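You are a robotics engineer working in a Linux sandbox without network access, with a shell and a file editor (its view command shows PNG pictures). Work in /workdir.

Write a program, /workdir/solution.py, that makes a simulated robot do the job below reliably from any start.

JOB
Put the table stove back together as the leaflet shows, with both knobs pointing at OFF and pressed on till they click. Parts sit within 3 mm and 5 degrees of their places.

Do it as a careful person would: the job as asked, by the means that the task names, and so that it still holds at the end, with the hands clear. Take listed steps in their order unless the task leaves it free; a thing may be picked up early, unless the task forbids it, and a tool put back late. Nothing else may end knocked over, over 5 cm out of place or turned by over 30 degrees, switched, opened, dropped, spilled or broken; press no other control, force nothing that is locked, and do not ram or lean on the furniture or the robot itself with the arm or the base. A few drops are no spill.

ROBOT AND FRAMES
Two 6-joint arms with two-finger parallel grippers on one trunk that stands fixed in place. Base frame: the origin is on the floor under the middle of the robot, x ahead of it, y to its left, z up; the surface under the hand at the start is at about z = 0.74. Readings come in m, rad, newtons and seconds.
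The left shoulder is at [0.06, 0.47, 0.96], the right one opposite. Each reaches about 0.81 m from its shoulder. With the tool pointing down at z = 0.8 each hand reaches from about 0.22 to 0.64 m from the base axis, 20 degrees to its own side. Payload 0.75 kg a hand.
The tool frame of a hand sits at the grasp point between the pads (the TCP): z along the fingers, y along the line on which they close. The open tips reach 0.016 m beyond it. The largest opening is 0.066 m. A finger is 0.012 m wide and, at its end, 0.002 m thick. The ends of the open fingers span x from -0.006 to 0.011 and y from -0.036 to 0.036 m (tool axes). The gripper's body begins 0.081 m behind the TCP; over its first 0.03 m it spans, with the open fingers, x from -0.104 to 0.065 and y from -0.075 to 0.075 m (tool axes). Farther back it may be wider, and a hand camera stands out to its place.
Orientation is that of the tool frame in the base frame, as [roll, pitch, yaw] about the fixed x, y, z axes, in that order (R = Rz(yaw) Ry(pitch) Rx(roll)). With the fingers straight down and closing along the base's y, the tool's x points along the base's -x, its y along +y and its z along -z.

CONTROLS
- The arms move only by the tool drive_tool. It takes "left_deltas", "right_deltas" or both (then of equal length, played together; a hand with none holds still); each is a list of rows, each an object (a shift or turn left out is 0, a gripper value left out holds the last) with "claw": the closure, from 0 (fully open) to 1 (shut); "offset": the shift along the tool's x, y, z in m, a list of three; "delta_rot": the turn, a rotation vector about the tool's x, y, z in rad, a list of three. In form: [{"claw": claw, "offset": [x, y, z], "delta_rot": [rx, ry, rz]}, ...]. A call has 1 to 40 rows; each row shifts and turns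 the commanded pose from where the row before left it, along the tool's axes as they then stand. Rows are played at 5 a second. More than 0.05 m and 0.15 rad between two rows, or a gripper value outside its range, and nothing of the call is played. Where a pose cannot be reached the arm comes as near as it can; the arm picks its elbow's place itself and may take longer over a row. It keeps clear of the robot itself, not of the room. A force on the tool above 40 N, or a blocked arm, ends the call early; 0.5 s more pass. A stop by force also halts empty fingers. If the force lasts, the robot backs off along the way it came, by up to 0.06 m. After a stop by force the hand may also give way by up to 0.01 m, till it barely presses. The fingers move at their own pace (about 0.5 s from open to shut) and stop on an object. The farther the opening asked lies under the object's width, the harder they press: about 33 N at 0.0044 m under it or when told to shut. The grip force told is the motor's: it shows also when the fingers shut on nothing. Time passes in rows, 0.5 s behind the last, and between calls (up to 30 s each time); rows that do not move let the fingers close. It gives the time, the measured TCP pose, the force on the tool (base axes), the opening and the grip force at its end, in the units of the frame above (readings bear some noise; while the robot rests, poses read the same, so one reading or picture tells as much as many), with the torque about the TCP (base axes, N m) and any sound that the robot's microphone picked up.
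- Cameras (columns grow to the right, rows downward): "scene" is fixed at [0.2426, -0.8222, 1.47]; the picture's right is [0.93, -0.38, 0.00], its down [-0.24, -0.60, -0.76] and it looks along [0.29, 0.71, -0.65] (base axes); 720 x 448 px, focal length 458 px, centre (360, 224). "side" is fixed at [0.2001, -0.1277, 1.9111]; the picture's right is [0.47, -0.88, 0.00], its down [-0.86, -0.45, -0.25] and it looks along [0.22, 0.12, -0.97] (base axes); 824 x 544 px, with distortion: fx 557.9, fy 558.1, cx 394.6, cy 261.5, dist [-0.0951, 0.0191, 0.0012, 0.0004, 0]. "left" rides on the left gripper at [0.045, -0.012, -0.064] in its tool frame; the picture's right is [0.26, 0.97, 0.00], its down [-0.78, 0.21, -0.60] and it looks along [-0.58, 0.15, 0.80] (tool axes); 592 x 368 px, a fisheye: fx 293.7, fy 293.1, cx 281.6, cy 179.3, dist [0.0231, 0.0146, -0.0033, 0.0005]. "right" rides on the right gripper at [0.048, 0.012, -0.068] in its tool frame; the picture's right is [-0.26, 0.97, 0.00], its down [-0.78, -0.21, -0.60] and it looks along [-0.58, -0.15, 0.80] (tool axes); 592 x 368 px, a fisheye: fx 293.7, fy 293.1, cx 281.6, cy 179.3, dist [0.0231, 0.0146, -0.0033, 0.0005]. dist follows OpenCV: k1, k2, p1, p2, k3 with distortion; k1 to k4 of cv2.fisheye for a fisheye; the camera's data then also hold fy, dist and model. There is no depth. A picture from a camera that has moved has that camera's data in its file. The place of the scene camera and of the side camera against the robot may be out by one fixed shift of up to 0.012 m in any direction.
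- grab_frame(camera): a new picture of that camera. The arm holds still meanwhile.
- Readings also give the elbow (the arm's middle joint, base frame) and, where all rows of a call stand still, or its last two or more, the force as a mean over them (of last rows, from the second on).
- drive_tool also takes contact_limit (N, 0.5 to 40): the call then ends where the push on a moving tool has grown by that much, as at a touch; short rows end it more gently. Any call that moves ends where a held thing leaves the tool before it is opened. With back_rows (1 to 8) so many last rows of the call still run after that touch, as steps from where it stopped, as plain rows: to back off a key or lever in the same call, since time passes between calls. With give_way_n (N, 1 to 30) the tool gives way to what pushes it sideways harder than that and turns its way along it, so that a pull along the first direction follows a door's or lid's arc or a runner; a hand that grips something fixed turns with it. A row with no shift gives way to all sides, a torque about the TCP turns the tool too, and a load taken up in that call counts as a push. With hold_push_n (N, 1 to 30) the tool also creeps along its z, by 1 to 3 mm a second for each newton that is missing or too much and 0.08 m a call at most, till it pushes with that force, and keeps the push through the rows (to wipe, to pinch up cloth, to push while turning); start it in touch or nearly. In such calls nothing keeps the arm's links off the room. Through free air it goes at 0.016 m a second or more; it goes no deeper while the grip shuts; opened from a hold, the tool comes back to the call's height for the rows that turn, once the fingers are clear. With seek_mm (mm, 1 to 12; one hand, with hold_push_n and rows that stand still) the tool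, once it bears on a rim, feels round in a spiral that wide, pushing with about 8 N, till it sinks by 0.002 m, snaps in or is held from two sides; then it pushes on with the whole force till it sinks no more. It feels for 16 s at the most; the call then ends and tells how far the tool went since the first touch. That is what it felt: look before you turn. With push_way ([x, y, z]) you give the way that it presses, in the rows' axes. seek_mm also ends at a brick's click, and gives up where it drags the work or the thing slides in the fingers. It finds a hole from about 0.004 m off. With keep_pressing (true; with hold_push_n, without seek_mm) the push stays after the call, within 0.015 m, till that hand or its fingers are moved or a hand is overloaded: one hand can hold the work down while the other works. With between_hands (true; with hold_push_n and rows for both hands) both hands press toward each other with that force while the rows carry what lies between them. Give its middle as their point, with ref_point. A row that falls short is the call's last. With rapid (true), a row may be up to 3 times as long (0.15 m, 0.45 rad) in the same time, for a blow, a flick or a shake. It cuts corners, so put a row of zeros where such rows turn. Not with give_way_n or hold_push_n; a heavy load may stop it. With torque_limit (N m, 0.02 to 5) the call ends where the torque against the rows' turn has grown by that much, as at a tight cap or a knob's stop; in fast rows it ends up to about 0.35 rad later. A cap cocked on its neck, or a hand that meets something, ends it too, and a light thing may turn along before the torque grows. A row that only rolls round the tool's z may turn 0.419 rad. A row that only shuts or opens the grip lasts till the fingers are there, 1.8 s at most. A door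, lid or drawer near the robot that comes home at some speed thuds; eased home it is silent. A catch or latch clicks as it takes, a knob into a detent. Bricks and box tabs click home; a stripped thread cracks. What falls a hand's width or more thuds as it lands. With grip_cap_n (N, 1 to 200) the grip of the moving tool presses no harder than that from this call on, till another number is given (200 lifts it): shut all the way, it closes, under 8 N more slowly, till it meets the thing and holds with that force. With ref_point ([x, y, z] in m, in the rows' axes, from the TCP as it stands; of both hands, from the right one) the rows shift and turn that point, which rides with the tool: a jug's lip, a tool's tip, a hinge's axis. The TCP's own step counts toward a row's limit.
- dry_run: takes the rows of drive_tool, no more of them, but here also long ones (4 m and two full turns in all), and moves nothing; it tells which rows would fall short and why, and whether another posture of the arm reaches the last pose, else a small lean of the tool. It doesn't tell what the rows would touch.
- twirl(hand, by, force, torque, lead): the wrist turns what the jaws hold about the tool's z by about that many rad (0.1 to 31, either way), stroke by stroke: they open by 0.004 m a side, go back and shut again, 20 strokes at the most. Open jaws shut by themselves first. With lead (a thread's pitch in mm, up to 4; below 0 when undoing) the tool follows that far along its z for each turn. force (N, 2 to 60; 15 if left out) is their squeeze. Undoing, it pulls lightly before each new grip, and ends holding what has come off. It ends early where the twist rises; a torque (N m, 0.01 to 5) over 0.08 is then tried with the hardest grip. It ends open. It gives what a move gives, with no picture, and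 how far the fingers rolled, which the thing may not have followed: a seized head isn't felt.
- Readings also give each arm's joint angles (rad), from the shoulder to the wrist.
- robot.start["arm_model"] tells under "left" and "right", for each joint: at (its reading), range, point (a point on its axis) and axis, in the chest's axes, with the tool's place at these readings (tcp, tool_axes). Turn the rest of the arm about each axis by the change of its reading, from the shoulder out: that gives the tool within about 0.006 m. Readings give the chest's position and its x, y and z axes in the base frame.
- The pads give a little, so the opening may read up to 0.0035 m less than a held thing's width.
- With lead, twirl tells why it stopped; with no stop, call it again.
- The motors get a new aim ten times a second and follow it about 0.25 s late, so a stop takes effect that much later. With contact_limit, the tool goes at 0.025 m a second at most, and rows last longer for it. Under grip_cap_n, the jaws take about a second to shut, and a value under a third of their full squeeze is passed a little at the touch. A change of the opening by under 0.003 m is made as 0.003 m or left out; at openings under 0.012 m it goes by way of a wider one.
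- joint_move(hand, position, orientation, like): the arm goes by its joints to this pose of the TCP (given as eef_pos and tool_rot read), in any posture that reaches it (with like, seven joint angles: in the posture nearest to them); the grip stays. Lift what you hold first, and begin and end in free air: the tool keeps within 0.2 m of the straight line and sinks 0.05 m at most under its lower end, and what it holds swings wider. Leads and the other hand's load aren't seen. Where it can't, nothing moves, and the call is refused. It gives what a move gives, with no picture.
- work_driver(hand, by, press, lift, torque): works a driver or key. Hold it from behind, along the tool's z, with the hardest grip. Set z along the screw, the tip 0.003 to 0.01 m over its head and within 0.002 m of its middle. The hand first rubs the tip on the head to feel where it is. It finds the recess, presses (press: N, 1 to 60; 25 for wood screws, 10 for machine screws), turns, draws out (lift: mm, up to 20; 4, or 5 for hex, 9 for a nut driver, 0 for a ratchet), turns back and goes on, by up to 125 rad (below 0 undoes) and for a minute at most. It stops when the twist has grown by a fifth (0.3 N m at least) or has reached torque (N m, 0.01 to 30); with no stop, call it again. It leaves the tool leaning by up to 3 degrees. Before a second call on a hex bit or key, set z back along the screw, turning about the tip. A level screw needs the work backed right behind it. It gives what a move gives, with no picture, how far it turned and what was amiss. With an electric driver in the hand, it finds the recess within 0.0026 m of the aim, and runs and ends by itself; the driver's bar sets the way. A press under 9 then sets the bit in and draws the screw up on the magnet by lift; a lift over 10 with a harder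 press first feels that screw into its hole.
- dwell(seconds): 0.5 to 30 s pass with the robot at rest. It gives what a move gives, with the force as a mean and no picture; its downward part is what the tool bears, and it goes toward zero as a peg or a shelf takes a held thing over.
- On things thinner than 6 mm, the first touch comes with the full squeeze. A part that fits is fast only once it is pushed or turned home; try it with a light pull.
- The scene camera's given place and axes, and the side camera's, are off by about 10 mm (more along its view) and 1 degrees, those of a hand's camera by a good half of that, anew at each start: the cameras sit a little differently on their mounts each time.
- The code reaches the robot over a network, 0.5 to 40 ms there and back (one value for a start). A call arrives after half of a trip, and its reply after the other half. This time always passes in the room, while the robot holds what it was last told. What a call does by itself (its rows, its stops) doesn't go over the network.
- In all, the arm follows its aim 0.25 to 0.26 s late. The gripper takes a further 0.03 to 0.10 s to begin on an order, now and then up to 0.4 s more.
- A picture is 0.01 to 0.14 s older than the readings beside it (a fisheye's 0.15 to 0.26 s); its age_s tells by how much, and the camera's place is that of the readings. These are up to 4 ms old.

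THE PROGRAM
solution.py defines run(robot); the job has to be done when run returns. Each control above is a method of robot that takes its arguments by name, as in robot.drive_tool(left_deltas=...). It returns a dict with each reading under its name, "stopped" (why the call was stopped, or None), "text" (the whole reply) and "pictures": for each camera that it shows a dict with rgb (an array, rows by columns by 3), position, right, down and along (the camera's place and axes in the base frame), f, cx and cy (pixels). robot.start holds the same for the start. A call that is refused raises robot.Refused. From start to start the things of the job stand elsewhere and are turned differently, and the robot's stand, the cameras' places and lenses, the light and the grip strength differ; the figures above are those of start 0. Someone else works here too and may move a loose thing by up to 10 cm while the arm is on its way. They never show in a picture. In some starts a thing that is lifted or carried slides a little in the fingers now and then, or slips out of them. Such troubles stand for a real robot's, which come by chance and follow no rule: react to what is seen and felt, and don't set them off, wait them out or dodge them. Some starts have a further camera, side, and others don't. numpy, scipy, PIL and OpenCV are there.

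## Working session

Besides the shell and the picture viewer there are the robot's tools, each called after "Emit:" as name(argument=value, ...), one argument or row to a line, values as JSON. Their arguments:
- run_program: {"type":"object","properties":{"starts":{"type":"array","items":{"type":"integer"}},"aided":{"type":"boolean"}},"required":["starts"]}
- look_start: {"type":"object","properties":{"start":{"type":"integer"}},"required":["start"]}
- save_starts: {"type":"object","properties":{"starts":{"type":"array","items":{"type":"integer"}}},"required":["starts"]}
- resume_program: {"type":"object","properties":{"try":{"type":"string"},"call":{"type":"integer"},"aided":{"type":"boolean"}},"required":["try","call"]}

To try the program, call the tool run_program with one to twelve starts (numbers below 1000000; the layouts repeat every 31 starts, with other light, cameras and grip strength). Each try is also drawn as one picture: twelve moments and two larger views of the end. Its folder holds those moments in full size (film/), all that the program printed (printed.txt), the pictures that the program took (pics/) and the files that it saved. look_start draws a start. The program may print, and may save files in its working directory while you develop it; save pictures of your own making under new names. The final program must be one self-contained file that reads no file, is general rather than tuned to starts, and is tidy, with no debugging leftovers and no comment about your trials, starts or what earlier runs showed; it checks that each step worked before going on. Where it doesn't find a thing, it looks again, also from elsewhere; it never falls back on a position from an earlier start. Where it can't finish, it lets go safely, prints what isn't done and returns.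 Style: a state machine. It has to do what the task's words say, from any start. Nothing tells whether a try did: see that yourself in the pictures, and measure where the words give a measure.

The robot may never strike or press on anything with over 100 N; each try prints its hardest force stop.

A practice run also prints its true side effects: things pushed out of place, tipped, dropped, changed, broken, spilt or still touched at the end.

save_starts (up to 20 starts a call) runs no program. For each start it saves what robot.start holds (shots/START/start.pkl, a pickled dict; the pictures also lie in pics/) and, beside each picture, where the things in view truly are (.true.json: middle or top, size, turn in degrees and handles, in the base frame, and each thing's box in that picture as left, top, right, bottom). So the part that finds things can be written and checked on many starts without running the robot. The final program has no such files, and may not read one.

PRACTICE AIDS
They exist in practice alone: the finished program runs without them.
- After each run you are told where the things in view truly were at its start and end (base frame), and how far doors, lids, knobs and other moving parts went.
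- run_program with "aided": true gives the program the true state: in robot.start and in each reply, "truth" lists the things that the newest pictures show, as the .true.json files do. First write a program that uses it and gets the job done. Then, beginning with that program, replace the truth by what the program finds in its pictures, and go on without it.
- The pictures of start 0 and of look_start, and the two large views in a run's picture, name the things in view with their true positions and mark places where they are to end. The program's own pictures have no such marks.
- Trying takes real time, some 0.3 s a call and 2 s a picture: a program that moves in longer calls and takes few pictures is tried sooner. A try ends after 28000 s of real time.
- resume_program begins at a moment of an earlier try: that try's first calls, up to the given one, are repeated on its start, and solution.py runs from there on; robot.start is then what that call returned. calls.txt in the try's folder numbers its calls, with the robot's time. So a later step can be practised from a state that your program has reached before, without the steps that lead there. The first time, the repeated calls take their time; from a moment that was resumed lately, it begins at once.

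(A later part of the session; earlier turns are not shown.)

View /workdir/runs/089_start240/film.png

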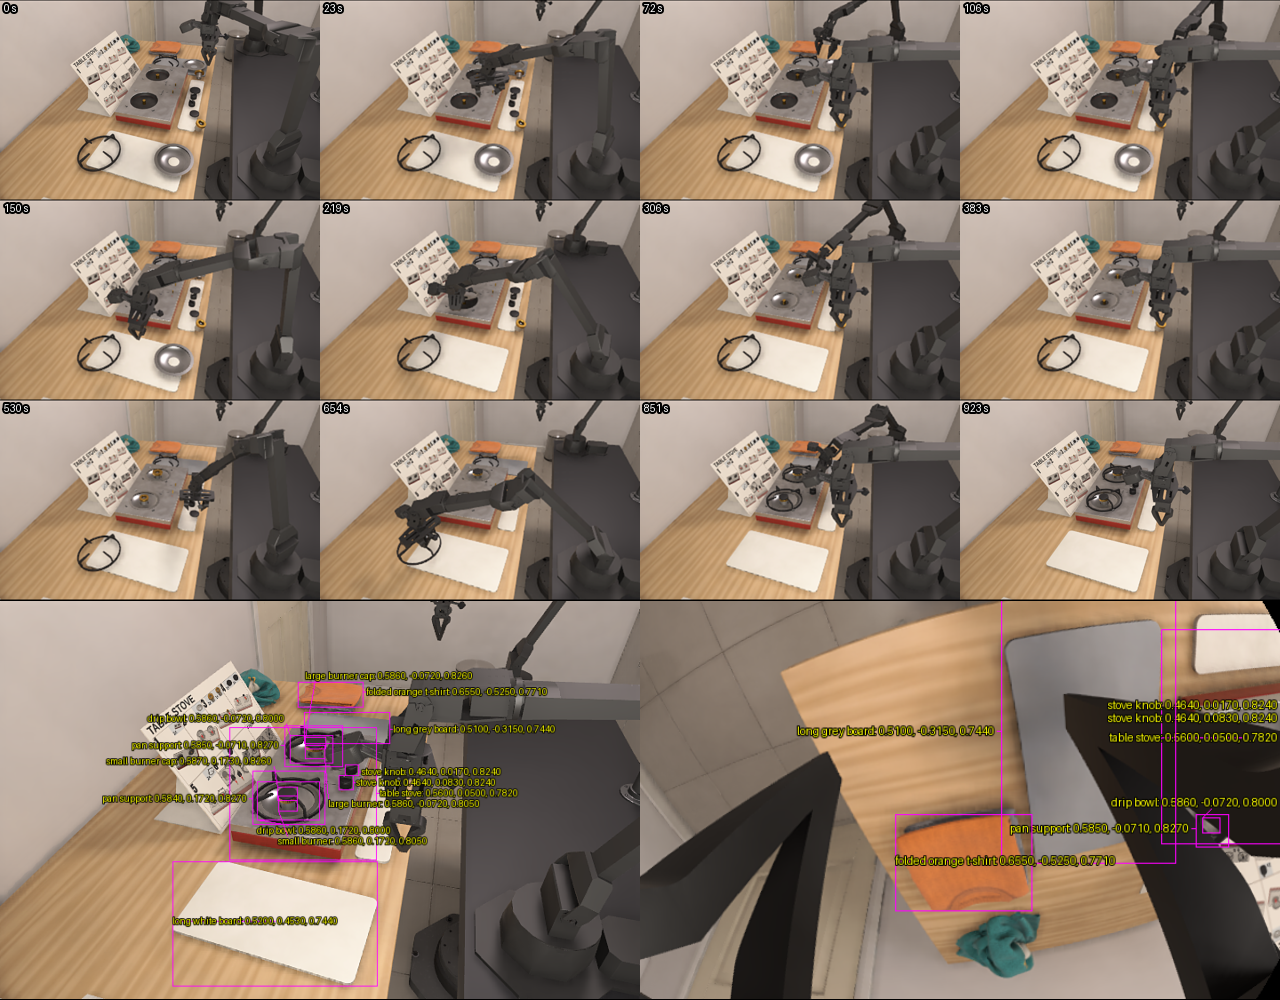

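Emit:
run_program(
  starts=[244,245,246,247,248,249,250,251,252,253,254,255],
)

```text
start 244: the program ran to its end; ended at 836 s after 554 calls; force stops 0; side effects: none; picture: runs/090_start244/film.png
truly, at the start (base frame, m): table stove middle [0.56, 0.0, 0.782], turned -90.0 degrees; drip bowl middle [0.387, 0.397, 0.757], turned -91.0 degrees; pan support middle [0.65, 0.383, 0.767], turned -179.0 degrees; small burner middle [0.379, 0.247, 0.76], turned -8.0 degrees; small burner cap middle [0.363, 0.087, 0.755], turned -92.0 degrees; drip bowl middle [0.378, -0.435, 0.757], turned 176.0 degrees; pan support middle [0.598, -0.365, 0.767], turned -45.0 degrees; large burner middle [0.368, -0.19, 0.768], turned 155.0 degrees; large burner cap middle [0.357, -0.093, 0.755], turned -92.0 degrees; stove knob middle [0.361, 0.028, 0.762], turned -127.0 degrees; stove knob middle [0.359, -0.034, 0.762], turned -57.0 degrees; narrow white board middle [0.36, -0.003, 0.744], turned -92.0 degrees; long grey board middle [0.51, -0.365, 0.744], turned -90.0 degrees; long white board middle [0.487, 0.395, 0.744], turned -91.0 degrees
truly, at the end (base frame, m): table stove middle [0.56, 0.0, 0.782], turned -90.0 degrees; drip bowl middle [0.585, 0.122, 0.8], turned 10.0 degrees; pan support middle [0.585, 0.123, 0.827], turned 135.0 degrees; small burner middle [0.585, 0.122, 0.805], turned -58.0 degrees; small burner cap middle [0.585, 0.123, 0.826], turned -73.0 degrees; drip bowl middle [0.586, -0.121, 0.8], turned 93.0 degrees; pan support middle [0.585, -0.122, 0.827], turned -45.0 degrees; large burner middle [0.586, -0.122, 0.805], turned 114.0 degrees; large burner cap middle [0.586, -0.121, 0.826], turned -122.0 degrees;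 stove knob middle [0.464, 0.033, 0.824], turned -90.0 degrees; stove knob middle [0.464, -0.033, 0.824], turned -90.0 degrees; long white board middle [0.487, 0.395, 0.744], turned -91.0 degrees; white cake box right front ear middle [0.411, 0.65, 0.741], turned to -0.0 degrees (shut 90.0, open 0.0); long grey board middle [0.51, -0.365, 0.744], turned -90.0 degrees; white cake box right side middle [0.518, 0.65, 0.741], turned to -0.0 degrees (shut 90.0, open 0.0); white cake box inner wall middle [0.358, 0.76, 0.741], turned to -0.0 degrees (shut 90.0, open 0.0)
truly, parts that move: white cake box right side turns from 90 (shut) to 0 (open) degrees: -0 at the start, -0 to -0 on the way, -0 at the end; white cake box right back ear turns from 90 (shut) to 0 (open) degrees: 0 at the start, 0 to 0 on the way, 0 at the end; white cake box right front ear turns from 90 (shut) to 0 (open) degrees: -0 at the start, -0 to -0 on the way, -0 at the end; white cake box inner wall turns from 90 (shut) to 0 (open) degrees: -0 at the start, -0 to -0 on the way, -0 at the end; white cake box right lid wing turns from 90 (shut) to 0 (open) degrees: 0 at the start, 0 to 0 on the way, 0 at the end

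start 245: the program ran to its end; ended at 890 s after 583 calls; force stops 0; side effects: none; picture: runs/090_start245/film.png
truly, at the start (base frame, m): table stove middle [0.51, 0.05, 0.782], turned -90.0 degrees; drip bowl middle [0.35, 0.448, 0.757], turned 88.0 degrees; pan support middle [0.61, 0.497, 0.767], turned 97.0 degrees; small burner middle [0.296, 0.205, 0.768], turned -118.0 degrees; small burner cap middle [0.315, 0.134, 0.755], turned -88.0 degrees; drip bowl middle [0.36, -0.315, 0.757], turned -90.0 degrees; pan support middle [0.548, -0.315, 0.767], turned -45.0 degrees; large burner middle [0.298, -0.142, 0.768], turned 138.0 degrees; large burner cap middle [0.321, -0.046, 0.755], turned -88.0 degrees; stove knob middle [0.317, 0.075, 0.762], turned -123.0 degrees; stove knob middle [0.319, 0.013, 0.762], turned -53.0 degrees; narrow white board middle [0.318, 0.044, 0.744], turned -88.0 degrees; long white board middle [0.48, 0.448, 0.744], turned -77.0 degrees; long grey board middle [0.46, -0.315, 0.744], turned -90.0 degrees
truly, at the end (base frame, m): table stove middle [0.51, 0.05, 0.782], turned -90.0 degrees; drip bowl middle [0.536, 0.172, 0.8], turned -64.0 degrees; pan support middle [0.536, 0.172, 0.827], turned 45.0 degrees; small burner middle [0.536, 0.173, 0.805], turned -69.0 degrees; small burner cap middle [0.536, 0.173, 0.826], turned -50.0 degrees; drip bowl middle [0.536, -0.073, 0.8], turned -145.0 degrees; pan support middle [0.534, -0.072, 0.827], turned -46.0 degrees; large burner middle [0.536, -0.072, 0.805], turned 85.0 degrees; large burner cap middle [0.535, -0.072, 0.826], turned -88.0 degrees; stove knob middle [0.414, 0.083, 0.824], turned -90.0 degrees; stove knob middle [0.414, 0.017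, 0.824], turned -90.0 degrees; long white board middle [0.48, 0.448, 0.744], turned -77.0 degrees; long grey board middle [0.46, -0.315, 0.744], turned -90.0 degrees; white cake box right front ear middle [0.361, 0.7, 0.741], turned to -0.0 degrees (shut 90.0, open 0.0); white cake box right side middle [0.468, 0.7, 0.741], turned to -0.0 degrees (shut 90.0, open 0.0); folded orange t-shirt middle [0.605, -0.524, 0.771], turned -89.0 degrees
truly, parts that move: white cake box right side turns from 90 (shut) to 0 (open) degrees: -0 at the start, -0 to -0 on the way, -0 at the end; white cake box right front ear turns from 90 (shut) to 0 (open) degrees: -0 at the start, -0 to -0 on the way, -0 at the end; white cake box inner wall turns from 90 (shut) to 0 (open) degrees: -0 at the start, -0 to -0 on the way, -0 at the end; white cake box right back ear turns from 90 (shut) to 0 (open) degrees: 0 at the start, 0 to 0 on the way, 0 at the end; white cake box right lid wing turns from 90 (shut) to 0 (open) degrees: 0 at the start, 0 to 0 on the way, 0 at the end

start 246: the program ran to its end; ended at 955 s after 628 calls; force stops 0; side effects: none; picture: runs/090_start246/film.png
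truly, at the start (base frame, m): table stove middle [0.56, 0.0, 0.782], turned -90.0 degrees; drip bowl middle [0.393, 0.376, 0.757], turned -94.0 degrees; pan support middle [0.7, 0.396, 0.765], turned 99.0 degrees; small burner middle [0.322, 0.253, 0.76], turned 58.0 degrees; small burner cap middle [0.362, 0.116, 0.755], turned -117.0 degrees; drip bowl middle [0.362, -0.371, 0.757], turned 11.0 degrees; pan support middle [0.598, -0.365, 0.767], turned -45.0 degrees; large burner middle [0.366, -0.226, 0.76], turned 165.0 degrees; large burner cap middle [0.367, -0.142, 0.755], turned 0.0 degrees; stove knob middle [0.364, 0.033, 0.762], turned -128.0 degrees; stove knob middle [0.361, -0.029, 0.762], turned -58.0 degrees; narrow white board middle [0.362, 0.002, 0.744], turned -93.0 degrees; long grey board middle [0.51, -0.365, 0.744], turned -90.0 degrees; long white board middle [0.528, 0.369, 0.744], turned -91.0 degrees
truly, at the end (base frame, m): table stove middle [0.56, 0.0, 0.782], turned -90.0 degrees; drip bowl middle [0.586, 0.123, 0.8], turned -6.0 degrees; pan support middle [0.586, 0.122, 0.827], turned 45.0 degrees; small burner middle [0.586, 0.122, 0.805], turned -137.0 degrees; small burner cap middle [0.586, 0.122, 0.826], turned -98.0 degrees; drip bowl middle [0.585, -0.121, 0.8], turned -35.0 degrees; pan support middle [0.585, -0.122, 0.827], turned -45.0 degrees; large burner middle [0.586, -0.122, 0.805], turned 105.0 degrees; large burner cap middle [0.585, -0.122, 0.826], turned 30.0 degrees; stove knob middle [0.464, 0.033, 0.824], turned -89.0 degrees; stove knob middle [0.464, -0.033, 0.824], turned -90.0 degrees; white cake box right front ear middle [0.411, 0.649, 0.741], turned to -0.0 degrees (shut 90.0, open 0.0); long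 grey board middle [0.51, -0.365, 0.744], turned -90.0 degrees; long white board middle [0.53, 0.369, 0.744], turned -91.0 degrees; white cake box right side middle [0.518, 0.649, 0.741], turned to -0.0 degrees (shut 90.0, open 0.0); white cake box inner wall middle [0.358, 0.76, 0.741], turned to -0.0 degrees (shut 90.0, open 0.0)
truly, parts that move: white cake box right side turns from 90 (shut) to 0 (open) degrees: -0 at the start, -0 to -0 on the way, -0 at the end; white cake box right front ear turns from 90 (shut) to 0 (open) degrees: -0 at the start, -0 to -0 on the way, -0 at the end; white cake box inner wall turns from 90 (shut) to 0 (open) degrees: -0 at the start, -0 to -0 on the way, -0 at the end; white cake box right back ear turns from 90 (shut) to 0 (open) degrees: 0 at the start, 0 to 0 on the way, 0 at the end; white cake box right lid wing turns from 90 (shut) to 0 (open) degrees: 0 at the start, 0 to 0 on the way, 0 at the end
left small cap: stopped in row 11 (left hand): the held thing left the tool; the commanded pose is now the measured one

start 247: the program ran to its end; ended at 918 s after 595 calls; force stops 0; side effects: none; picture: runs/090_start247/film.png
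truly, at the start (base frame, m): table stove middle [0.56, 0.0, 0.782], turned -90.0 degrees; drip bowl middle [0.426, 0.478, 0.757], turned -78.0 degrees; pan support middle [0.664, 0.397, 0.767], turned 85.0 degrees; small burner middle [0.372, 0.205, 0.768], turned -167.0 degrees; small burner cap middle [0.368, 0.086, 0.755], turned -91.0 degrees; drip bowl middle [0.41, -0.365, 0.757], turned -90.0 degrees; pan support middle [0.598, -0.365, 0.767], turned -45.0 degrees; large burner middle [0.331, -0.201, 0.768], turned -52.0 degrees; large burner cap middle [0.365, -0.093, 0.755], turned -91.0 degrees; stove knob middle [0.367, 0.028, 0.762], turned -126.0 degrees; stove knob middle [0.366, -0.034, 0.762], turned -56.0 degrees; narrow white board middle [0.366, -0.003, 0.744], turned -91.0 degrees; long white board middle [0.5, 0.395, 0.744], turned -84.0 degrees; long grey board middle [0.51, -0.365, 0.744], turned -90.0 degrees
truly, at the end (base frame, m): table stove middle [0.56, 0.0, 0.782], turned -90.0 degrees; drip bowl middle [0.587, 0.123, 0.8], turned -165.0 degrees; pan support middle [0.587, 0.122, 0.827], turned 45.0 degrees; small burner middle [0.586, 0.122, 0.805], turned -116.0 degrees; small burner cap middle [0.586, 0.122, 0.826], turned -86.0 degrees; drip bowl middle [0.586, -0.123, 0.8], turned -115.0 degrees; pan support middle [0.585, -0.122, 0.827], turned -45.0 degrees; large burner middle [0.586, -0.122, 0.805], turned -18.0 degrees; large burner cap middle [0.585, -0.121, 0.826], turned -108.0 degrees; stove knob middle [0.464, 0.033, 0.824], turned -90.0 degrees; stove knob middle [0.464, -0.033, 0.824], turned -90.0 degrees; long white board middle [0.5, 0.395, 0.744], turned -84.0 degrees; white cake box right front ear middle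 [0.411, 0.65, 0.741], turned to -0.0 degrees (shut 90.0, open 0.0); long grey board middle [0.51, -0.365, 0.744], turned -90.0 degrees; white cake box right side middle [0.518, 0.65, 0.741], turned to -0.0 degrees (shut 90.0, open 0.0); white cake box inner wall middle [0.358, 0.76, 0.741], turned to -0.0 degrees (shut 90.0, open 0.0)
truly, parts that move: white cake box right side turns from 90 (shut) to 0 (open) degrees: -0 at the start, -0 to -0 on the way, -0 at the end; white cake box right front ear turns from 90 (shut) to 0 (open) degrees: -0 at the start, -0 to -0 on the way, -0 at the end; white cake box inner wall turns from 90 (shut) to 0 (open) degrees: -0 at the start, -0 to -0 on the way, -0 at the end; white cake box right back ear turns from 90 (shut) to 0 (open) degrees: 0 at the start, 0 to 0 on the way, 0 at the end; white cake box front wall turns from 90 (shut) to 0 (open) degrees: -0 at the start, -0 to -0 on the way, -0 at the end; white cake box right lid wing turns from 90 (shut) to 0 (open) degrees: 0 at the start, 0 to 0 on the way, 0 at the end
right large burner: stopped in row 6 (right hand): the held thing left the tool; the commanded pose is now the measured one
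left pan support: stopped in row 4 (left hand): the held thing left the tool; the commanded pose is now the measured one

start 248: the program ran to its end; ended at 856 s after 546 calls; force stops 0; side effects: none; picture: runs/090_start248/film.png
truly, at the start (base frame, m): table stove middle [0.51, 0.0, 0.782], turned -90.0 degrees; drip bowl middle [0.346, 0.429, 0.757], turned 95.0 degrees; pan support middle [0.583, 0.42, 0.767], turned 115.0 degrees; small burner middle [0.328, 0.196, 0.768], turned -175.0 degrees; small burner cap middle [0.281, 0.108, 0.755], turned -98.0 degrees; drip bowl middle [0.37, -0.42, 0.757], turned 103.0 degrees; pan support middle [0.645, -0.341, 0.767], turned -179.0 degrees; large burner middle [0.308, -0.199, 0.768], turned -23.0 degrees; large burner cap middle [0.315, -0.09, 0.755], turned -90.0 degrees; stove knob middle [0.315, 0.031, 0.762], turned -125.0 degrees; stove knob middle [0.315, -0.031, 0.762], turned -55.0 degrees; narrow white board middle [0.315, 0.0, 0.744], turned -90.0 degrees; long grey board middle [0.488, -0.358, 0.744], turned -90.0 degrees; long white board middle [0.462, 0.403, 0.744], turned -97.0 degrees
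truly, at the end (base frame, m): table stove middle [0.51, 0.0, 0.782], turned -90.0 degrees; drip bowl middle [0.536, 0.122, 0.8], turned 145.0 degrees; pan support middle [0.535, 0.123, 0.827], turned 45.0 degrees; small burner middle [0.536, 0.122, 0.805], turned -145.0 degrees; small burner cap middle [0.537, 0.122, 0.826], turned -8.0 degrees; drip bowl middle [0.536, -0.121, 0.8], turned 5.0 degrees; pan support middle [0.535, -0.123, 0.827], turned -135.0 degrees; large burner middle [0.536, -0.122, 0.805], turned -63.0 degrees; large burner cap middle [0.535, -0.122, 0.826], turned -120.0 degrees; stove knob middle [0.414, 0.033, 0.824], turned -90.0 degrees; stove knob middle [0.414, -0.033, 0.824], turned -89.0 degrees; long white board middle [0.462, 0.403, 0.744], turned -97.0 degrees; white cake box right front ear middle [0.361, 0.65, 0.741], turned to -0.0 degrees (shut 90.0, open 0.0); long grey board middle [0.488, -0.358, 0.744], turned -90.0 degrees; white cake box right side middle [0.468, 0.65, 0.741], turned to -0.0 degrees (shut 90.0, open 0.0); folded orange t-shirt middle [0.605, -0.574, 0.771], turned -89.0 degrees
truly, parts that move: white cake box right side turns from 90 (shut) to 0 (open) degrees: -0 at the start, -0 to -0 on the way, -0 at the end; white cake box right back ear turns from 90 (shut) to 0 (open) degrees: 0 at the start, 0 to 0 on the way, 0 at the end; white cake box right front ear turns from 90 (shut) to 0 (open) degrees: -0 at the start, -0 to -0 on the way, -0 at the end; white cake box inner wall turns from 90 (shut) to 0 (open) degrees: -0 at the start, -0 to -0 on the way, -0 at the end; white cake box wall top turns from 90 (shut) to 0 (open) degrees: -0 at the start, -0 to -0 on the way, -0 at the end; white cake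 box right lid wing turns from 90 (shut) to 0 (open) degrees: 0 at the start, 0 to 0 on the way, 0 at the end

start 249: the program ran to its end; ended at 932 s after 604 calls; force stops 1, the hardest at 50 N; side effects: none; picture: runs/090_start249/film.png
truly, at the start (base frame, m): table stove middle [0.56, 0.0, 0.782], turned -90.0 degrees; drip bowl middle [0.364, 0.4, 0.757], turned -98.0 degrees; pan support middle [0.641, 0.361, 0.767], turned 2.0 degrees; small burner middle [0.325, 0.242, 0.76], turned 127.0 degrees; small burner cap middle [0.348, 0.137, 0.755], turned -19.0 degrees; drip bowl middle [0.41, -0.365, 0.757], turned -90.0 degrees; pan support middle [0.642, -0.352, 0.767], turned -91.0 degrees; large burner middle [0.391, -0.234, 0.763], turned -135.0 degrees; large burner cap middle [0.371, -0.086, 0.755], turned -89.0 degrees; stove knob middle [0.368, 0.035, 0.762], turned -124.0 degrees; stove knob middle [0.37, -0.027, 0.762], turned -54.0 degrees; narrow white board middle [0.369, 0.004, 0.744], turned -89.0 degrees; long grey board middle [0.51, -0.365, 0.744], turned -90.0 degrees; long white board middle [0.509, 0.381, 0.744], turned -88.0 degrees
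truly, at the end (base frame, m): table stove middle [0.561, 0.001, 0.782], turned -90.0 degrees; drip bowl middle [0.586, 0.122, 0.8], turned -66.0 degrees; pan support middle [0.587, 0.123, 0.827], turned -45.0 degrees; small burner middle [0.586, 0.123, 0.805], turned -93.0 degrees; small burner cap middle [0.586, 0.123, 0.826], turned -58.0 degrees; drip bowl middle [0.587, -0.121, 0.8], turned -128.0 degrees; pan support middle [0.586, -0.122, 0.827], turned -45.0 degrees; large burner middle [0.587, -0.122, 0.805], turned -55.0 degrees; large burner cap middle [0.587, -0.121, 0.826], turned -89.0 degrees; stove knob middle [0.465, 0.034, 0.824], turned -90.0 degrees; stove knob middle [0.465, -0.032, 0.824], turned -89.0 degrees; white cake box right front ear middle [0.411, 0.649, 0.741], turned to -0.0 degrees (shut 90.0, open 0.0); long white board middle [0.509, 0.381, 0.744], turned -88.0 degrees; long grey board middle [0.51, -0.365, 0.744], turned -90.0 degrees; white cake box right side middle [0.518, 0.649, 0.741], turned to -0.0 degrees (shut 90.0, open 0.0); white cake box inner wall middle [0.358, 0.76, 0.741], turned to -0.0 degrees (shut 90.0, open 0.0)
truly, parts that move: white cake box right side turns from 90 (shut) to 0 (open) degrees: -0 at the start, -0 to -0 on the way, -0 at the end; white cake box right front ear turns from 90 (shut) to 0 (open) degrees: -0 at the start, -0 to -0 on the way, -0 at the end; white cake box inner wall turns from 90 (shut) to 0 (open) degrees: -0 at the start, -0 to -0 on the way, -0 at the end; white cake box right back ear turns from 90 (shut) to 0 (open) degrees: 0 at the start, 0 to 0 on the way, 0 at the end; white cake box wall top turns from 90 (shut) to 0 (open) degrees: -0 at the start, -0 to -0 on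 the way, -0 at the end; white cake box front wall turns from 90 (shut) to 0 (open) degrees: -0 at the start, -0 to -0 on the way, -0 at the end; white cake box right lid wing turns from 90 (shut) to 0 (open) degrees: 0 at the start, 0 to 0 on the way, 0 at the end
right large burner: stopped in row 4 (right hand): the force on the tool passed its limit at 50 N (the readings are from after the stop); the commanded pose is now the measured one

start 250: the program ran to its end; ended at 945 s after 616 calls; force stops 0; side effects: none; picture: runs/090_start250/film.png
truly, at the start (base frame, m): table stove middle [0.61, -0.05, 0.782], turned -90.0 degrees; drip bowl middle [0.479, 0.446, 0.757], turned -162.0 degrees; pan support middle [0.753, 0.387, 0.765], turned 125.0 degrees; small burner middle [0.407, 0.186, 0.76], turned 140.0 degrees; small burner cap middle [0.366, 0.051, 0.751], turned -133.0 degrees; drip bowl middle [0.46, -0.415, 0.757], turned -90.0 degrees; pan support middle [0.648, -0.415, 0.767], turned -45.0 degrees; large burner middle [0.403, -0.298, 0.766], turned -151.0 degrees; large burner cap middle [0.415, -0.14, 0.755], turned -90.0 degrees; stove knob middle [0.415, -0.019, 0.762], turned -125.0 degrees; stove knob middle [0.415, -0.081, 0.762], turned -55.0 degrees; narrow white board middle [0.415, -0.05, 0.744], turned -90.0 degrees; long grey board middle [0.56, -0.415, 0.744], turned -90.0 degrees; long white board middle [0.599, 0.339, 0.744], turned -99.0 degrees
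truly, at the end (base frame, m): table stove middle [0.61, -0.05, 0.782], turned -90.0 degrees; drip bowl middle [0.636, 0.072, 0.8], turned 57.0 degrees; pan support middle [0.636, 0.072, 0.827], turned 45.0 degrees; small burner middle [0.636, 0.072, 0.805], turned -45.0 degrees; small burner cap middle [0.636, 0.073, 0.826], turned 3.0 degrees; drip bowl middle [0.636, -0.172, 0.8], turned -135.0 degrees; pan support middle [0.635, -0.172, 0.827], turned -45.0 degrees; large burner middle [0.636, -0.172, 0.805], turned -15.0 degrees; large burner cap middle [0.637, -0.172, 0.826], turned 0.0 degrees; stove knob middle [0.514, -0.017, 0.824], turned -90.0 degrees; stove knob middle [0.514, -0.083, 0.824], turned -90.0 degrees; white cake box right front ear middle [0.461, 0.599, 0.741], turned to -0.0 degrees (shut 90.0, open 0.0); long grey board middle [0.56, -0.415, 0.744], turned -90.0 degrees; white cake box inner wall middle [0.408, 0.71, 0.741], turned to -0.0 degrees (shut 90.0, open 0.0); white cake box wall top middle [0.435, 0.71, 0.741], turned to -0.0 degrees (shut 90.0, open 0.0); white cake box front wall middle [0.463, 0.71, 0.741], turned to -0.0 degrees (shut 90.0, open 0.0)
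truly, parts that move: white cake box right side turns from 90 (shut) to 0 (open) degrees: -0 at the start, -0 to -0 on the way, -0 at the end; white cake box right back ear turns from 90 (shut) to 0 (open) degrees: 0 at the start, 0 to 0 on the way, 0 at the end; white cake box right front ear turns from 90 (shut) to 0 (open) degrees: -0 at the start, -0 to -0 on the way, -0 at the end; white cake box inner wall turns from 90 (shut) to 0 (open) degrees: -0 at the start, -0 to -0 on the way, -0 at the end; white cake box wall top turns from 90 (shut) to 0 (open) degrees: -0 at the start, -0 to -0 on the way, -0 at the end; white cake box front wall turns from 90 (shut) to 0 (open) degrees: -0 at the start, -0 to -0 on the way, -0 at the end; white cake box right lid wing turns from 90 (shut) to 0 (open) degrees: 0 at the start, 0 to 0 on the way, 0 at the end

start 251: the program ran to its end; ended at 863 s after 557 calls; force stops 0; side effects: none; picture: runs/090_start251/film.png
truly, at the start (base frame, m): table stove middle [0.56, 0.0, 0.782], turned -90.0 degrees; drip bowl middle [0.398, 0.449, 0.757], turned 95.0 degrees; pan support middle [0.594, 0.458, 0.767], turned -95.0 degrees; small burner middle [0.338, 0.235, 0.76], turned -15.0 degrees; small burner cap middle [0.314, 0.14, 0.751], turned -68.0 degrees; drip bowl middle [0.41, -0.365, 0.757], turned -90.0 degrees; pan support middle [0.598, -0.365, 0.767], turned -45.0 degrees; large burner middle [0.368, -0.198, 0.768], turned 88.0 degrees; large burner cap middle [0.365, -0.09, 0.755], turned -90.0 degrees; stove knob middle [0.365, 0.031, 0.762], turned -125.0 degrees; stove knob middle [0.365, -0.031, 0.762], turned -55.0 degrees; narrow white board middle [0.365, 0.0, 0.744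], turned -90.0 degrees; long white board middle [0.509, 0.384, 0.744], turned -85.0 degrees
truly, at the end (base frame, m): table stove middle [0.56, 0.0, 0.782], turned -90.0 degrees; drip bowl middle [0.585, 0.123, 0.8], turned -6.0 degrees; pan support middle [0.586, 0.122, 0.827], turned -135.0 degrees; small burner middle [0.586, 0.122, 0.805], turned 35.0 degrees; small burner cap middle [0.585, 0.122, 0.826], turned 77.0 degrees; drip bowl middle [0.585, -0.122, 0.8], turned -115.0 degrees; pan support middle [0.585, -0.123, 0.827], turned -45.0 degrees; large burner middle [0.586, -0.122, 0.805], turned 38.0 degrees; large burner cap middle [0.586, -0.123, 0.826], turned -110.0 degrees; stove knob middle [0.464, 0.033, 0.824], turned -90.0 degrees; stove knob middle [0.464, -0.033, 0.824], turned -90.0 degrees; white cake box right front ear middle [0.411, 0.649, 0.741], turned to -0.0 degrees (shut 90.0, open 0.0); long grey board middle [0.51, -0.365, 0.744], turned -90.0 degrees; long white board middle [0.509, 0.384, 0.744], turned -85.0 degrees; white cake box right side middle [0.518, 0.649, 0.741], turned to -0.0 degrees (shut 90.0, open 0.0); white cake box inner wall middle [0.358, 0.76, 0.741], turned to -0.0 degrees (shut 90.0, open 0.0)
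truly, parts that move: white cake box right side turns from 90 (shut) to 0 (open) degrees: -0 at the start, -0 to -0 on the way, -0 at the end; white cake box right back ear turns from 90 (shut) to 0 (open) degrees: 0 at the start, 0 to 0 on the way, 0 at the end; white cake box right front ear turns from 90 (shut) to 0 (open) degrees: -0 at the start, -0 to -0 on the way, -0 at the end; white cake box inner wall turns from 90 (shut) to 0 (open) degrees: -0 at the start, -0 to -0 on the way, -0 at the end; white cake box front wall turns from 90 (shut) to 0 (open) degrees: -0 at the start, -0 to -0 on the way, -0 at the end; white cake box right lid wing turns from 90 (shut) to 0 (open) degrees: 0 at the start, 0 to 0 on the way, 0 at the end

start 252: the program ran to its end; ended at 899 s after 613 calls; force stops 0; side effects: none; picture: runs/090_start252/film.png
truly, at the start (base frame, m): table stove middle [0.551, -0.085, 0.782], turned -90.0 degrees; drip bowl middle [0.341, 0.306, 0.757], turned -174.0 degrees; pan support middle [0.627, 0.313, 0.767], turned 28.0 degrees; small burner middle [0.359, 0.109, 0.768], turned 71.0 degrees; small burner cap middle [0.365, -0.01, 0.755], turned -90.0 degrees; drip bowl middle [0.443, -0.479, 0.757], turned -85.0 degrees; pan support middle [0.63, -0.461, 0.767], turned -40.0 degrees; large burner middle [0.361, -0.284, 0.768], turned 85.0 degrees; large burner cap middle [0.365, -0.19, 0.755], turned -90.0 degrees; stove knob middle [0.365, -0.069, 0.762], turned -125.0 degrees; stove knob middle [0.365, -0.131, 0.762], turned -55.0 degrees; narrow white board middle [0.365, -0.1, 0.744], turned -90.0 degrees; long white board middle [0.489, 0.28, 0.744], turned -90.0 degrees; long grey board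 middle [0.543, -0.469, 0.744], turned -85.0 degrees
truly, at the end (base frame, m): table stove middle [0.551, -0.085, 0.782], turned -90.0 degrees; drip bowl middle [0.577, 0.037, 0.8], turned -49.0 degrees; pan support middle [0.577, 0.037, 0.827], turned -45.0 degrees; small burner middle [0.577, 0.036, 0.805], turned -21.0 degrees; small burner cap middle [0.577, 0.036, 0.826], turned -100.0 degrees; drip bowl middle [0.576, -0.207, 0.8], turned -145.0 degrees; pan support middle [0.576, -0.207, 0.827], turned 45.0 degrees; large burner middle [0.576, -0.207, 0.805], turned 76.0 degrees; large burner cap middle [0.576, -0.208, 0.826], turned -110.0 degrees; stove knob middle [0.455, -0.052, 0.824], turned -90.0 degrees; stove knob middle [0.455, -0.118, 0.824], turned -90.0 degrees; white cake box right front ear middle [0.411, 0.549, 0.741], turned to -0.0 degrees (shut 90.0, open 0.0); white cake box inner wall middle [0.358, 0.66, 0.741], turned to -0.0 degrees (shut 90.0, open 0.0); white cake box front wall middle [0.413, 0.66, 0.741], turned to -0.0 degrees (shut 90.0, open 0.0); white cake box right side middle [0.518, 0.549, 0.741], turned to -0.0 degrees (shut 90.0, open 0.0); long grey board middle [0.543, -0.469, 0.744], turned -85.0 degrees
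truly, parts that move: white cake box right side turns from 90 (shut) to 0 (open) degrees: -0 at the start, -0 to -0 on the way, -0 at the end; white cake box right back ear turns from 90 (shut) to 0 (open) degrees: 0 at the start, 0 to 0 on the way, 0 at the end; white cake box right front ear turns from 90 (shut) to 0 (open) degrees: -0 at the start, -0 to -0 on the way, -0 at the end; white cake box inner wall turns from 90 (shut) to 0 (open) degrees: -0 at the start, -0 to -0 on the way, -0 at the end; white cake box wall top turns from 90 (shut) to 0 (open) degrees: -0 at the start, -0 to -0 on the way, -0 at the end; white cake box front wall turns from 90 (shut) to 0 (open) degrees: -0 at the start, -0 to -0 on the way, -0 at the end; white cake box right lid wing turns from 90 (shut) to 0 (open) degrees: 0 at the start, 0 to 0 on the way, 0 at the end
right large burner: stopped in row 6 (right hand): the held thing left the tool; the commanded pose is now the measured one

start 253: the program ran to its end; ended at 838 s after 537 calls; force stops 0; side effects: none; picture: runs/090_start253/film.png
truly, at the start (base frame, m): table stove middle [0.56, 0.0, 0.782], turned -90.0 degrees; drip bowl middle [0.405, 0.395, 0.757], turned -87.0 degrees; pan support middle [0.637, 0.466, 0.766], turned -17.0 degrees; small burner middle [0.361, 0.196, 0.768], turned 83.0 degrees; small burner cap middle [0.348, 0.127, 0.755], turned -84.0 degrees; drip bowl middle [0.373, -0.428, 0.757], turned 179.0 degrees; pan support middle [0.598, -0.365, 0.767], turned -45.0 degrees; large burner middle [0.345, -0.237, 0.763], turned -11.0 degrees; large burner cap middle [0.365, -0.09, 0.755], turned -90.0 degrees; stove knob middle [0.365, 0.031, 0.762],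 turned -125.0 degrees; stove knob middle [0.365, -0.031, 0.762], turned -55.0 degrees; narrow white board middle [0.365, 0.0, 0.744], turned -90.0 degrees; long grey board middle [0.51, -0.365, 0.744], turned -90.0 degrees; long white board middle [0.505, 0.4, 0.744], turned -87.0 degrees
truly, at the end (base frame, m): table stove middle [0.56, 0.0, 0.782], turned -90.0 degrees; drip bowl middle [0.587, 0.121, 0.8], turned -35.0 degrees; pan support middle [0.585, 0.123, 0.827], turned -45.0 degrees; small burner middle [0.586, 0.122, 0.805], turned 54.0 degrees; small burner cap middle [0.586, 0.122, 0.826], turned -103.0 degrees; drip bowl middle [0.586, -0.122, 0.8], turned 68.0 degrees; pan support middle [0.586, -0.122, 0.827], turned -45.0 degrees; large burner middle [0.586, -0.122, 0.805], turned 75.0 degrees; large burner cap middle [0.586, -0.122, 0.826], turned -109.0 degrees; stove knob middle [0.464, 0.033, 0.824], turned -90.0 degrees; stove knob middle [0.464, -0.033, 0.824], turned -89.0 degrees; long white board middle [0.505, 0.4, 0.744], turned -87.0 degrees; white cake box right front ear middle [0.411, 0.649, 0.741], turned to -0.0 degrees (shut 90.0, open 0.0); long grey board middle [0.51, -0.365, 0.744], turned -90.0 degrees; white cake box right side middle [0.518, 0.649, 0.741], turned to -0.0 degrees (shut 90.0, open 0.0); white cake box inner wall middle [0.358, 0.76, 0.741], turned to -0.0 degrees (shut 90.0, open 0.0)
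truly, parts that move: white cake box right side turns from 90 (shut) to 0 (open) degrees: -0 at the start, -0 to -0 on the way, -0 at the end; white cake box right front ear turns from 90 (shut) to 0 (open) degrees: -0 at the start, -0 to -0 on the way, -0 at the end; white cake box inner wall turns from 90 (shut) to 0 (open) degrees: -0 at the start, -0 to -0 on the way, -0 at the end; white cake box right back ear turns from 90 (shut) to 0 (open) degrees: 0 at the start, 0 to 0 on the way, 0 at the end; white cake box front wall turns from 90 (shut) to 0 (open) degrees: -0 at the start, -0 to -0 on the way, -0 at the end; white cake box right lid wing turns from 90 (shut) to 0 (open) degrees: 0 at the start, 0 to 0 on the way, 0 at the end

start 254: the program ran to its end; ended at 844 s after 553 calls; force stops 0; side effects: none; picture: runs/090_start254/film.png
truly, at the start (base frame, m): table stove middle [0.51, 0.015, 0.782], turned -90.0 degrees; drip bowl middle [0.389, 0.378, 0.757], turned -91.0 degrees; pan support middle [0.659, 0.412, 0.765], turned 87.0 degrees; small burner middle [0.312, 0.241, 0.76], turned -41.0 degrees; small burner cap middle [0.305, 0.087, 0.755], turned -88.0 degrees; drip bowl middle [0.385, -0.374, 0.757], turned -87.0 degrees; pan support middle [0.572, -0.363, 0.767], turned -42.0 degrees; large burner middle [0.315, -0.173, 0.768], turned -88.0 degrees; large burner cap middle [0.312, -0.093, 0.755], turned -88.0 degrees; stove knob middle [0.307, 0.028, 0.762], turned -123.0 degrees; stove knob middle [0.31, -0.034, 0.762], turned -53.0 degrees; narrow white board middle [0.309, -0.003, 0.744], turned -88.0 degrees; long grey board middle [0.484, -0.369, 0.744], turned -87.0 degrees
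truly, at the end (base frame, m): table stove middle [0.51, 0.015, 0.782], turned -90.0 degrees; drip bowl middle [0.535, 0.137, 0.8], turned 100.0 degrees; pan support middle [0.536, 0.137, 0.827], turned 45.0 degrees; small burner middle [0.537, 0.137, 0.805], turned -155.0 degrees; small burner cap middle [0.538, 0.137, 0.826], turned -27.0 degrees; drip bowl middle [0.534, -0.108, 0.8], turned -146.0 degrees; pan support middle [0.534, -0.107, 0.827], turned -45.0 degrees; large burner middle [0.536, -0.107, 0.805], turned -128.0 degrees; large burner cap middle [0.536, -0.107, 0.826], turned -119.0 degrees; stove knob middle [0.414, 0.049, 0.824], turned -91.0 degrees; stove knob middle [0.414, -0.017, 0.824], turned -90.0 degrees; white cake box right front ear middle [0.361, 0.649, 0.741], turned to -0.0 degrees (shut 90.0, open 0.0); long white board middle [0.489, 0.377, 0.744], turned -91.0 degrees; long grey board middle [0.484, -0.369, 0.744], turned -87.0 degrees; white cake box right side middle [0.468, 0.649, 0.741], turned to -0.0 degrees (shut 90.0, open 0.0); folded orange t-shirt middle [0.605, -0.575, 0.771], turned -89.0 degrees
truly, parts that move: white cake box right side turns from 90 (shut) to 0 (open) degrees: -0 at the start, -0 to -0 on the way, -0 at the end; white cake box right back ear turns from 90 (shut) to 0 (open) degrees: 0 at the start, 0 to 0 on the way, 0 at the end; white cake box right front ear turns from 90 (shut) to 0 (open) degrees: -0 at the start, -0 to -0 on the way, -0 at the end; white cake box inner wall turns from 90 (shut) to 0 (open) degrees: -0 at the start, -0 to -0 on the way, -0 at the end; white cake box right lid wing turns from 90 (shut) to 0 (open) degrees: 0 at the start, 0 to 0 on the way, 0 at the end

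start 255: the program ran to its end; ended at 984 s after 640 calls; force stops 0; side effects: none; picture: runs/090_start255/film.png
truly, at the start (base frame, m): table stove middle [0.56, 0.0, 0.782], turned -90.0 degrees; drip bowl middle [0.373, 0.369, 0.757], turned -53.0 degrees; pan support middle [0.653, 0.408, 0.766], turned -68.0 degrees; small burner middle [0.333, 0.182, 0.768], turned 83.0 degrees; small burner cap middle [0.341, 0.094, 0.755], turned -177.0 degrees; drip bowl middle [0.372, -0.435, 0.757], turned 6.0 degrees; pan support middle [0.598, -0.365, 0.767], turned -45.0 degrees; large burner middle [0.34, -0.206, 0.768], turned -3.0 degrees; large burner cap middle [0.418, -0.301, 0.755], turned -105.0 degrees; stove knob middle [0.365, 0.031, 0.762], turned -125.0 degrees; stove knob middle [0.365, -0.031, 0.762], turned -55.0 degrees; narrow white board middle [0.365, 0.0, 0.744], turned -90.0 degrees; long grey board middle [0.51, -0.365, 0.744], turned -90.0 degrees; long white board middle [0.501, 0.373, 0.744], turned -87.0 degrees
truly, at the end (base frame, m): table stove middle [0.56, 0.0, 0.782], turned -90.0 degrees; drip bowl middle [0.586, 0.122, 0.8], turned 42.0 degrees; pan support middle [0.586, 0.122, 0.827], turned -134.0 degrees; small burner middle [0.586, 0.122, 0.805], turned 46.0 degrees; small burner cap middle [0.585, 0.122, 0.826], turned 162.0 degrees; drip bowl middle [0.585, -0.122, 0.8], turned 94.0 degrees; pan support middle [0.585, -0.122, 0.827], turned -45.0 degrees; large burner middle [0.586, -0.122, 0.805], turned 39.0 degrees; large burner cap middle [0.586, -0.122, 0.826], turned -156.0 degrees; stove knob middle [0.464, 0.033, 0.824], turned -90.0 degrees; stove knob middle [0.464, -0.033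, 0.824], turned -89.0 degrees; white cake box right front ear middle [0.411, 0.649, 0.741], turned to -0.0 degrees (shut 90.0, open 0.0); long grey board middle [0.51, -0.365, 0.744], turned -90.0 degrees; long white board middle [0.501, 0.373, 0.744], turned -87.0 degrees; white cake box right side middle [0.518, 0.649, 0.741], turned to -0.0 degrees (shut 90.0, open 0.0); white cake box inner wall middle [0.358, 0.76, 0.741], turned to -0.0 degrees (shut 90.0, open 0.0)
truly, parts that move: white cake box right side turns from 90 (shut) to 0 (open) degrees: -0 at the start, -0 to -0 on the way, -0 at the end; white cake box right back ear turns from 90 (shut) to 0 (open) degrees: 0 at the start, 0 to 0 on the way, 0 at the end; white cake box right front ear turns from 90 (shut) to 0 (open) degrees: -0 at the start, -0 to -0 on the way, -0 at the end; white cake box inner wall turns from 90 (shut) to 0 (open) degrees: -0 at the start, -0 to -0 on the way, -0 at the end; white cake box right lid wing turns from 90 (shut) to 0 (open) degrees: 0 at the start, 0 to 0 on the way, 0 at the end
left small cap: stopped in row 6 (left hand): the held thing left the tool; the commanded pose is now the measured one
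```

```bash
cd /workdir; for d in runs/090_*; do echo "== $d $(wc -c < $d/printed.txt)"; cat $d/printed.txt | head -20; done; cat dev/p0_head.py
```

```text
== runs/090_start244 0
== runs/090_start245 0
== runs/090_start246 120
left small cap: stopped in row 11 (left hand): the held thing left the tool; the commanded pose is now the measured one
== runs/090_start247 245
right large burner: stopped in row 6 (right hand): the held thing left the tool; the commanded pose is now the measured one
left pan support: stopped in row 4 (left hand): the held thing left the tool; the commanded pose is now the measured one
== runs/090_start248 0
== runs/090_start249 181
right large burner: stopped in row 4 (right hand): the force on the tool passed its limit at 50 N (the readings are from after the stop); the commanded pose is now the measured one
== runs/090_start250 0
== runs/090_start251 0
== runs/090_start252 124
right large burner: stopped in row 6 (right hand): the held thing left the tool; the commanded pose is now the measured one
== runs/090_start253 0
== runs/090_start254 0
== runs/090_start255 119
left small cap: stopped in row 6 (left hand): the held thing left the tool; the commanded pose is now the measured one
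"""Puts the table stove together: drip bowls, burners, caps, pan supports, and last the knobs, pointing at OFF.

The hands' cameras find everything, by fitting the known outlines of stove and parts to the edges in their
pictures. The stove also serves to calibrate both arms. Each part is looked at before it is taken, in the
fingers, and in its seat; a step that did not work is done again. The states are the methods of Job:

    calibrate > survey > choose > (find >) approach > take > carry > lay_bowl or set_down (> press)
    > let_go > withdraw (> check_bowl > push_bowl) > choose > ... > inspect > finish

A part that does not go home leads to lift_off, a wedged bowl to slide_bowl, a stove that may have moved to
check_stove, and a hindered move or a lost grip to recover, put_back and let_down. A burner or cap that lies on
its side or upside down is, where need be, first turned upright on a free spot of the stove, by the same states.
"""
```

```bash
cd /workdir/runs/090_start249; ls | head; grep -n -i "force\|stop" calls.txt | head -20; sed -n 1,3p calls.txt | cut -c1-250; wc -l calls.txt; cat /tmp/w.py
```

```text
calls.txt
film
film.png
pics
printed.txt
solution.py
1 6.7 s drive_tool
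2 10.4 s drive_tool
3 11.4 s drive_tool
604 calls.txt
import sys,glob,cv2,numpy as np
fs=sorted(glob.glob(f'/workdir/runs/{sys.argv[1]}/pics/*.png')); ims=[]
for i in map(int,sys.argv[2:]):
    im=cv2.imread(fs[i]); cv2.putText(im,f'{i} '+fs[i].split('/')[-1],(5,20),0,.6,(0,255,0),2); ims.append(cv2.resize(im,(592,368)))
while len(ims)%2: ims.append(0*ims[0])
cv2.imwrite('/tmp/a.png',np.vstack([np.hstack(ims[i:i+2]) for i in range(0,len(ims),2)]))
```

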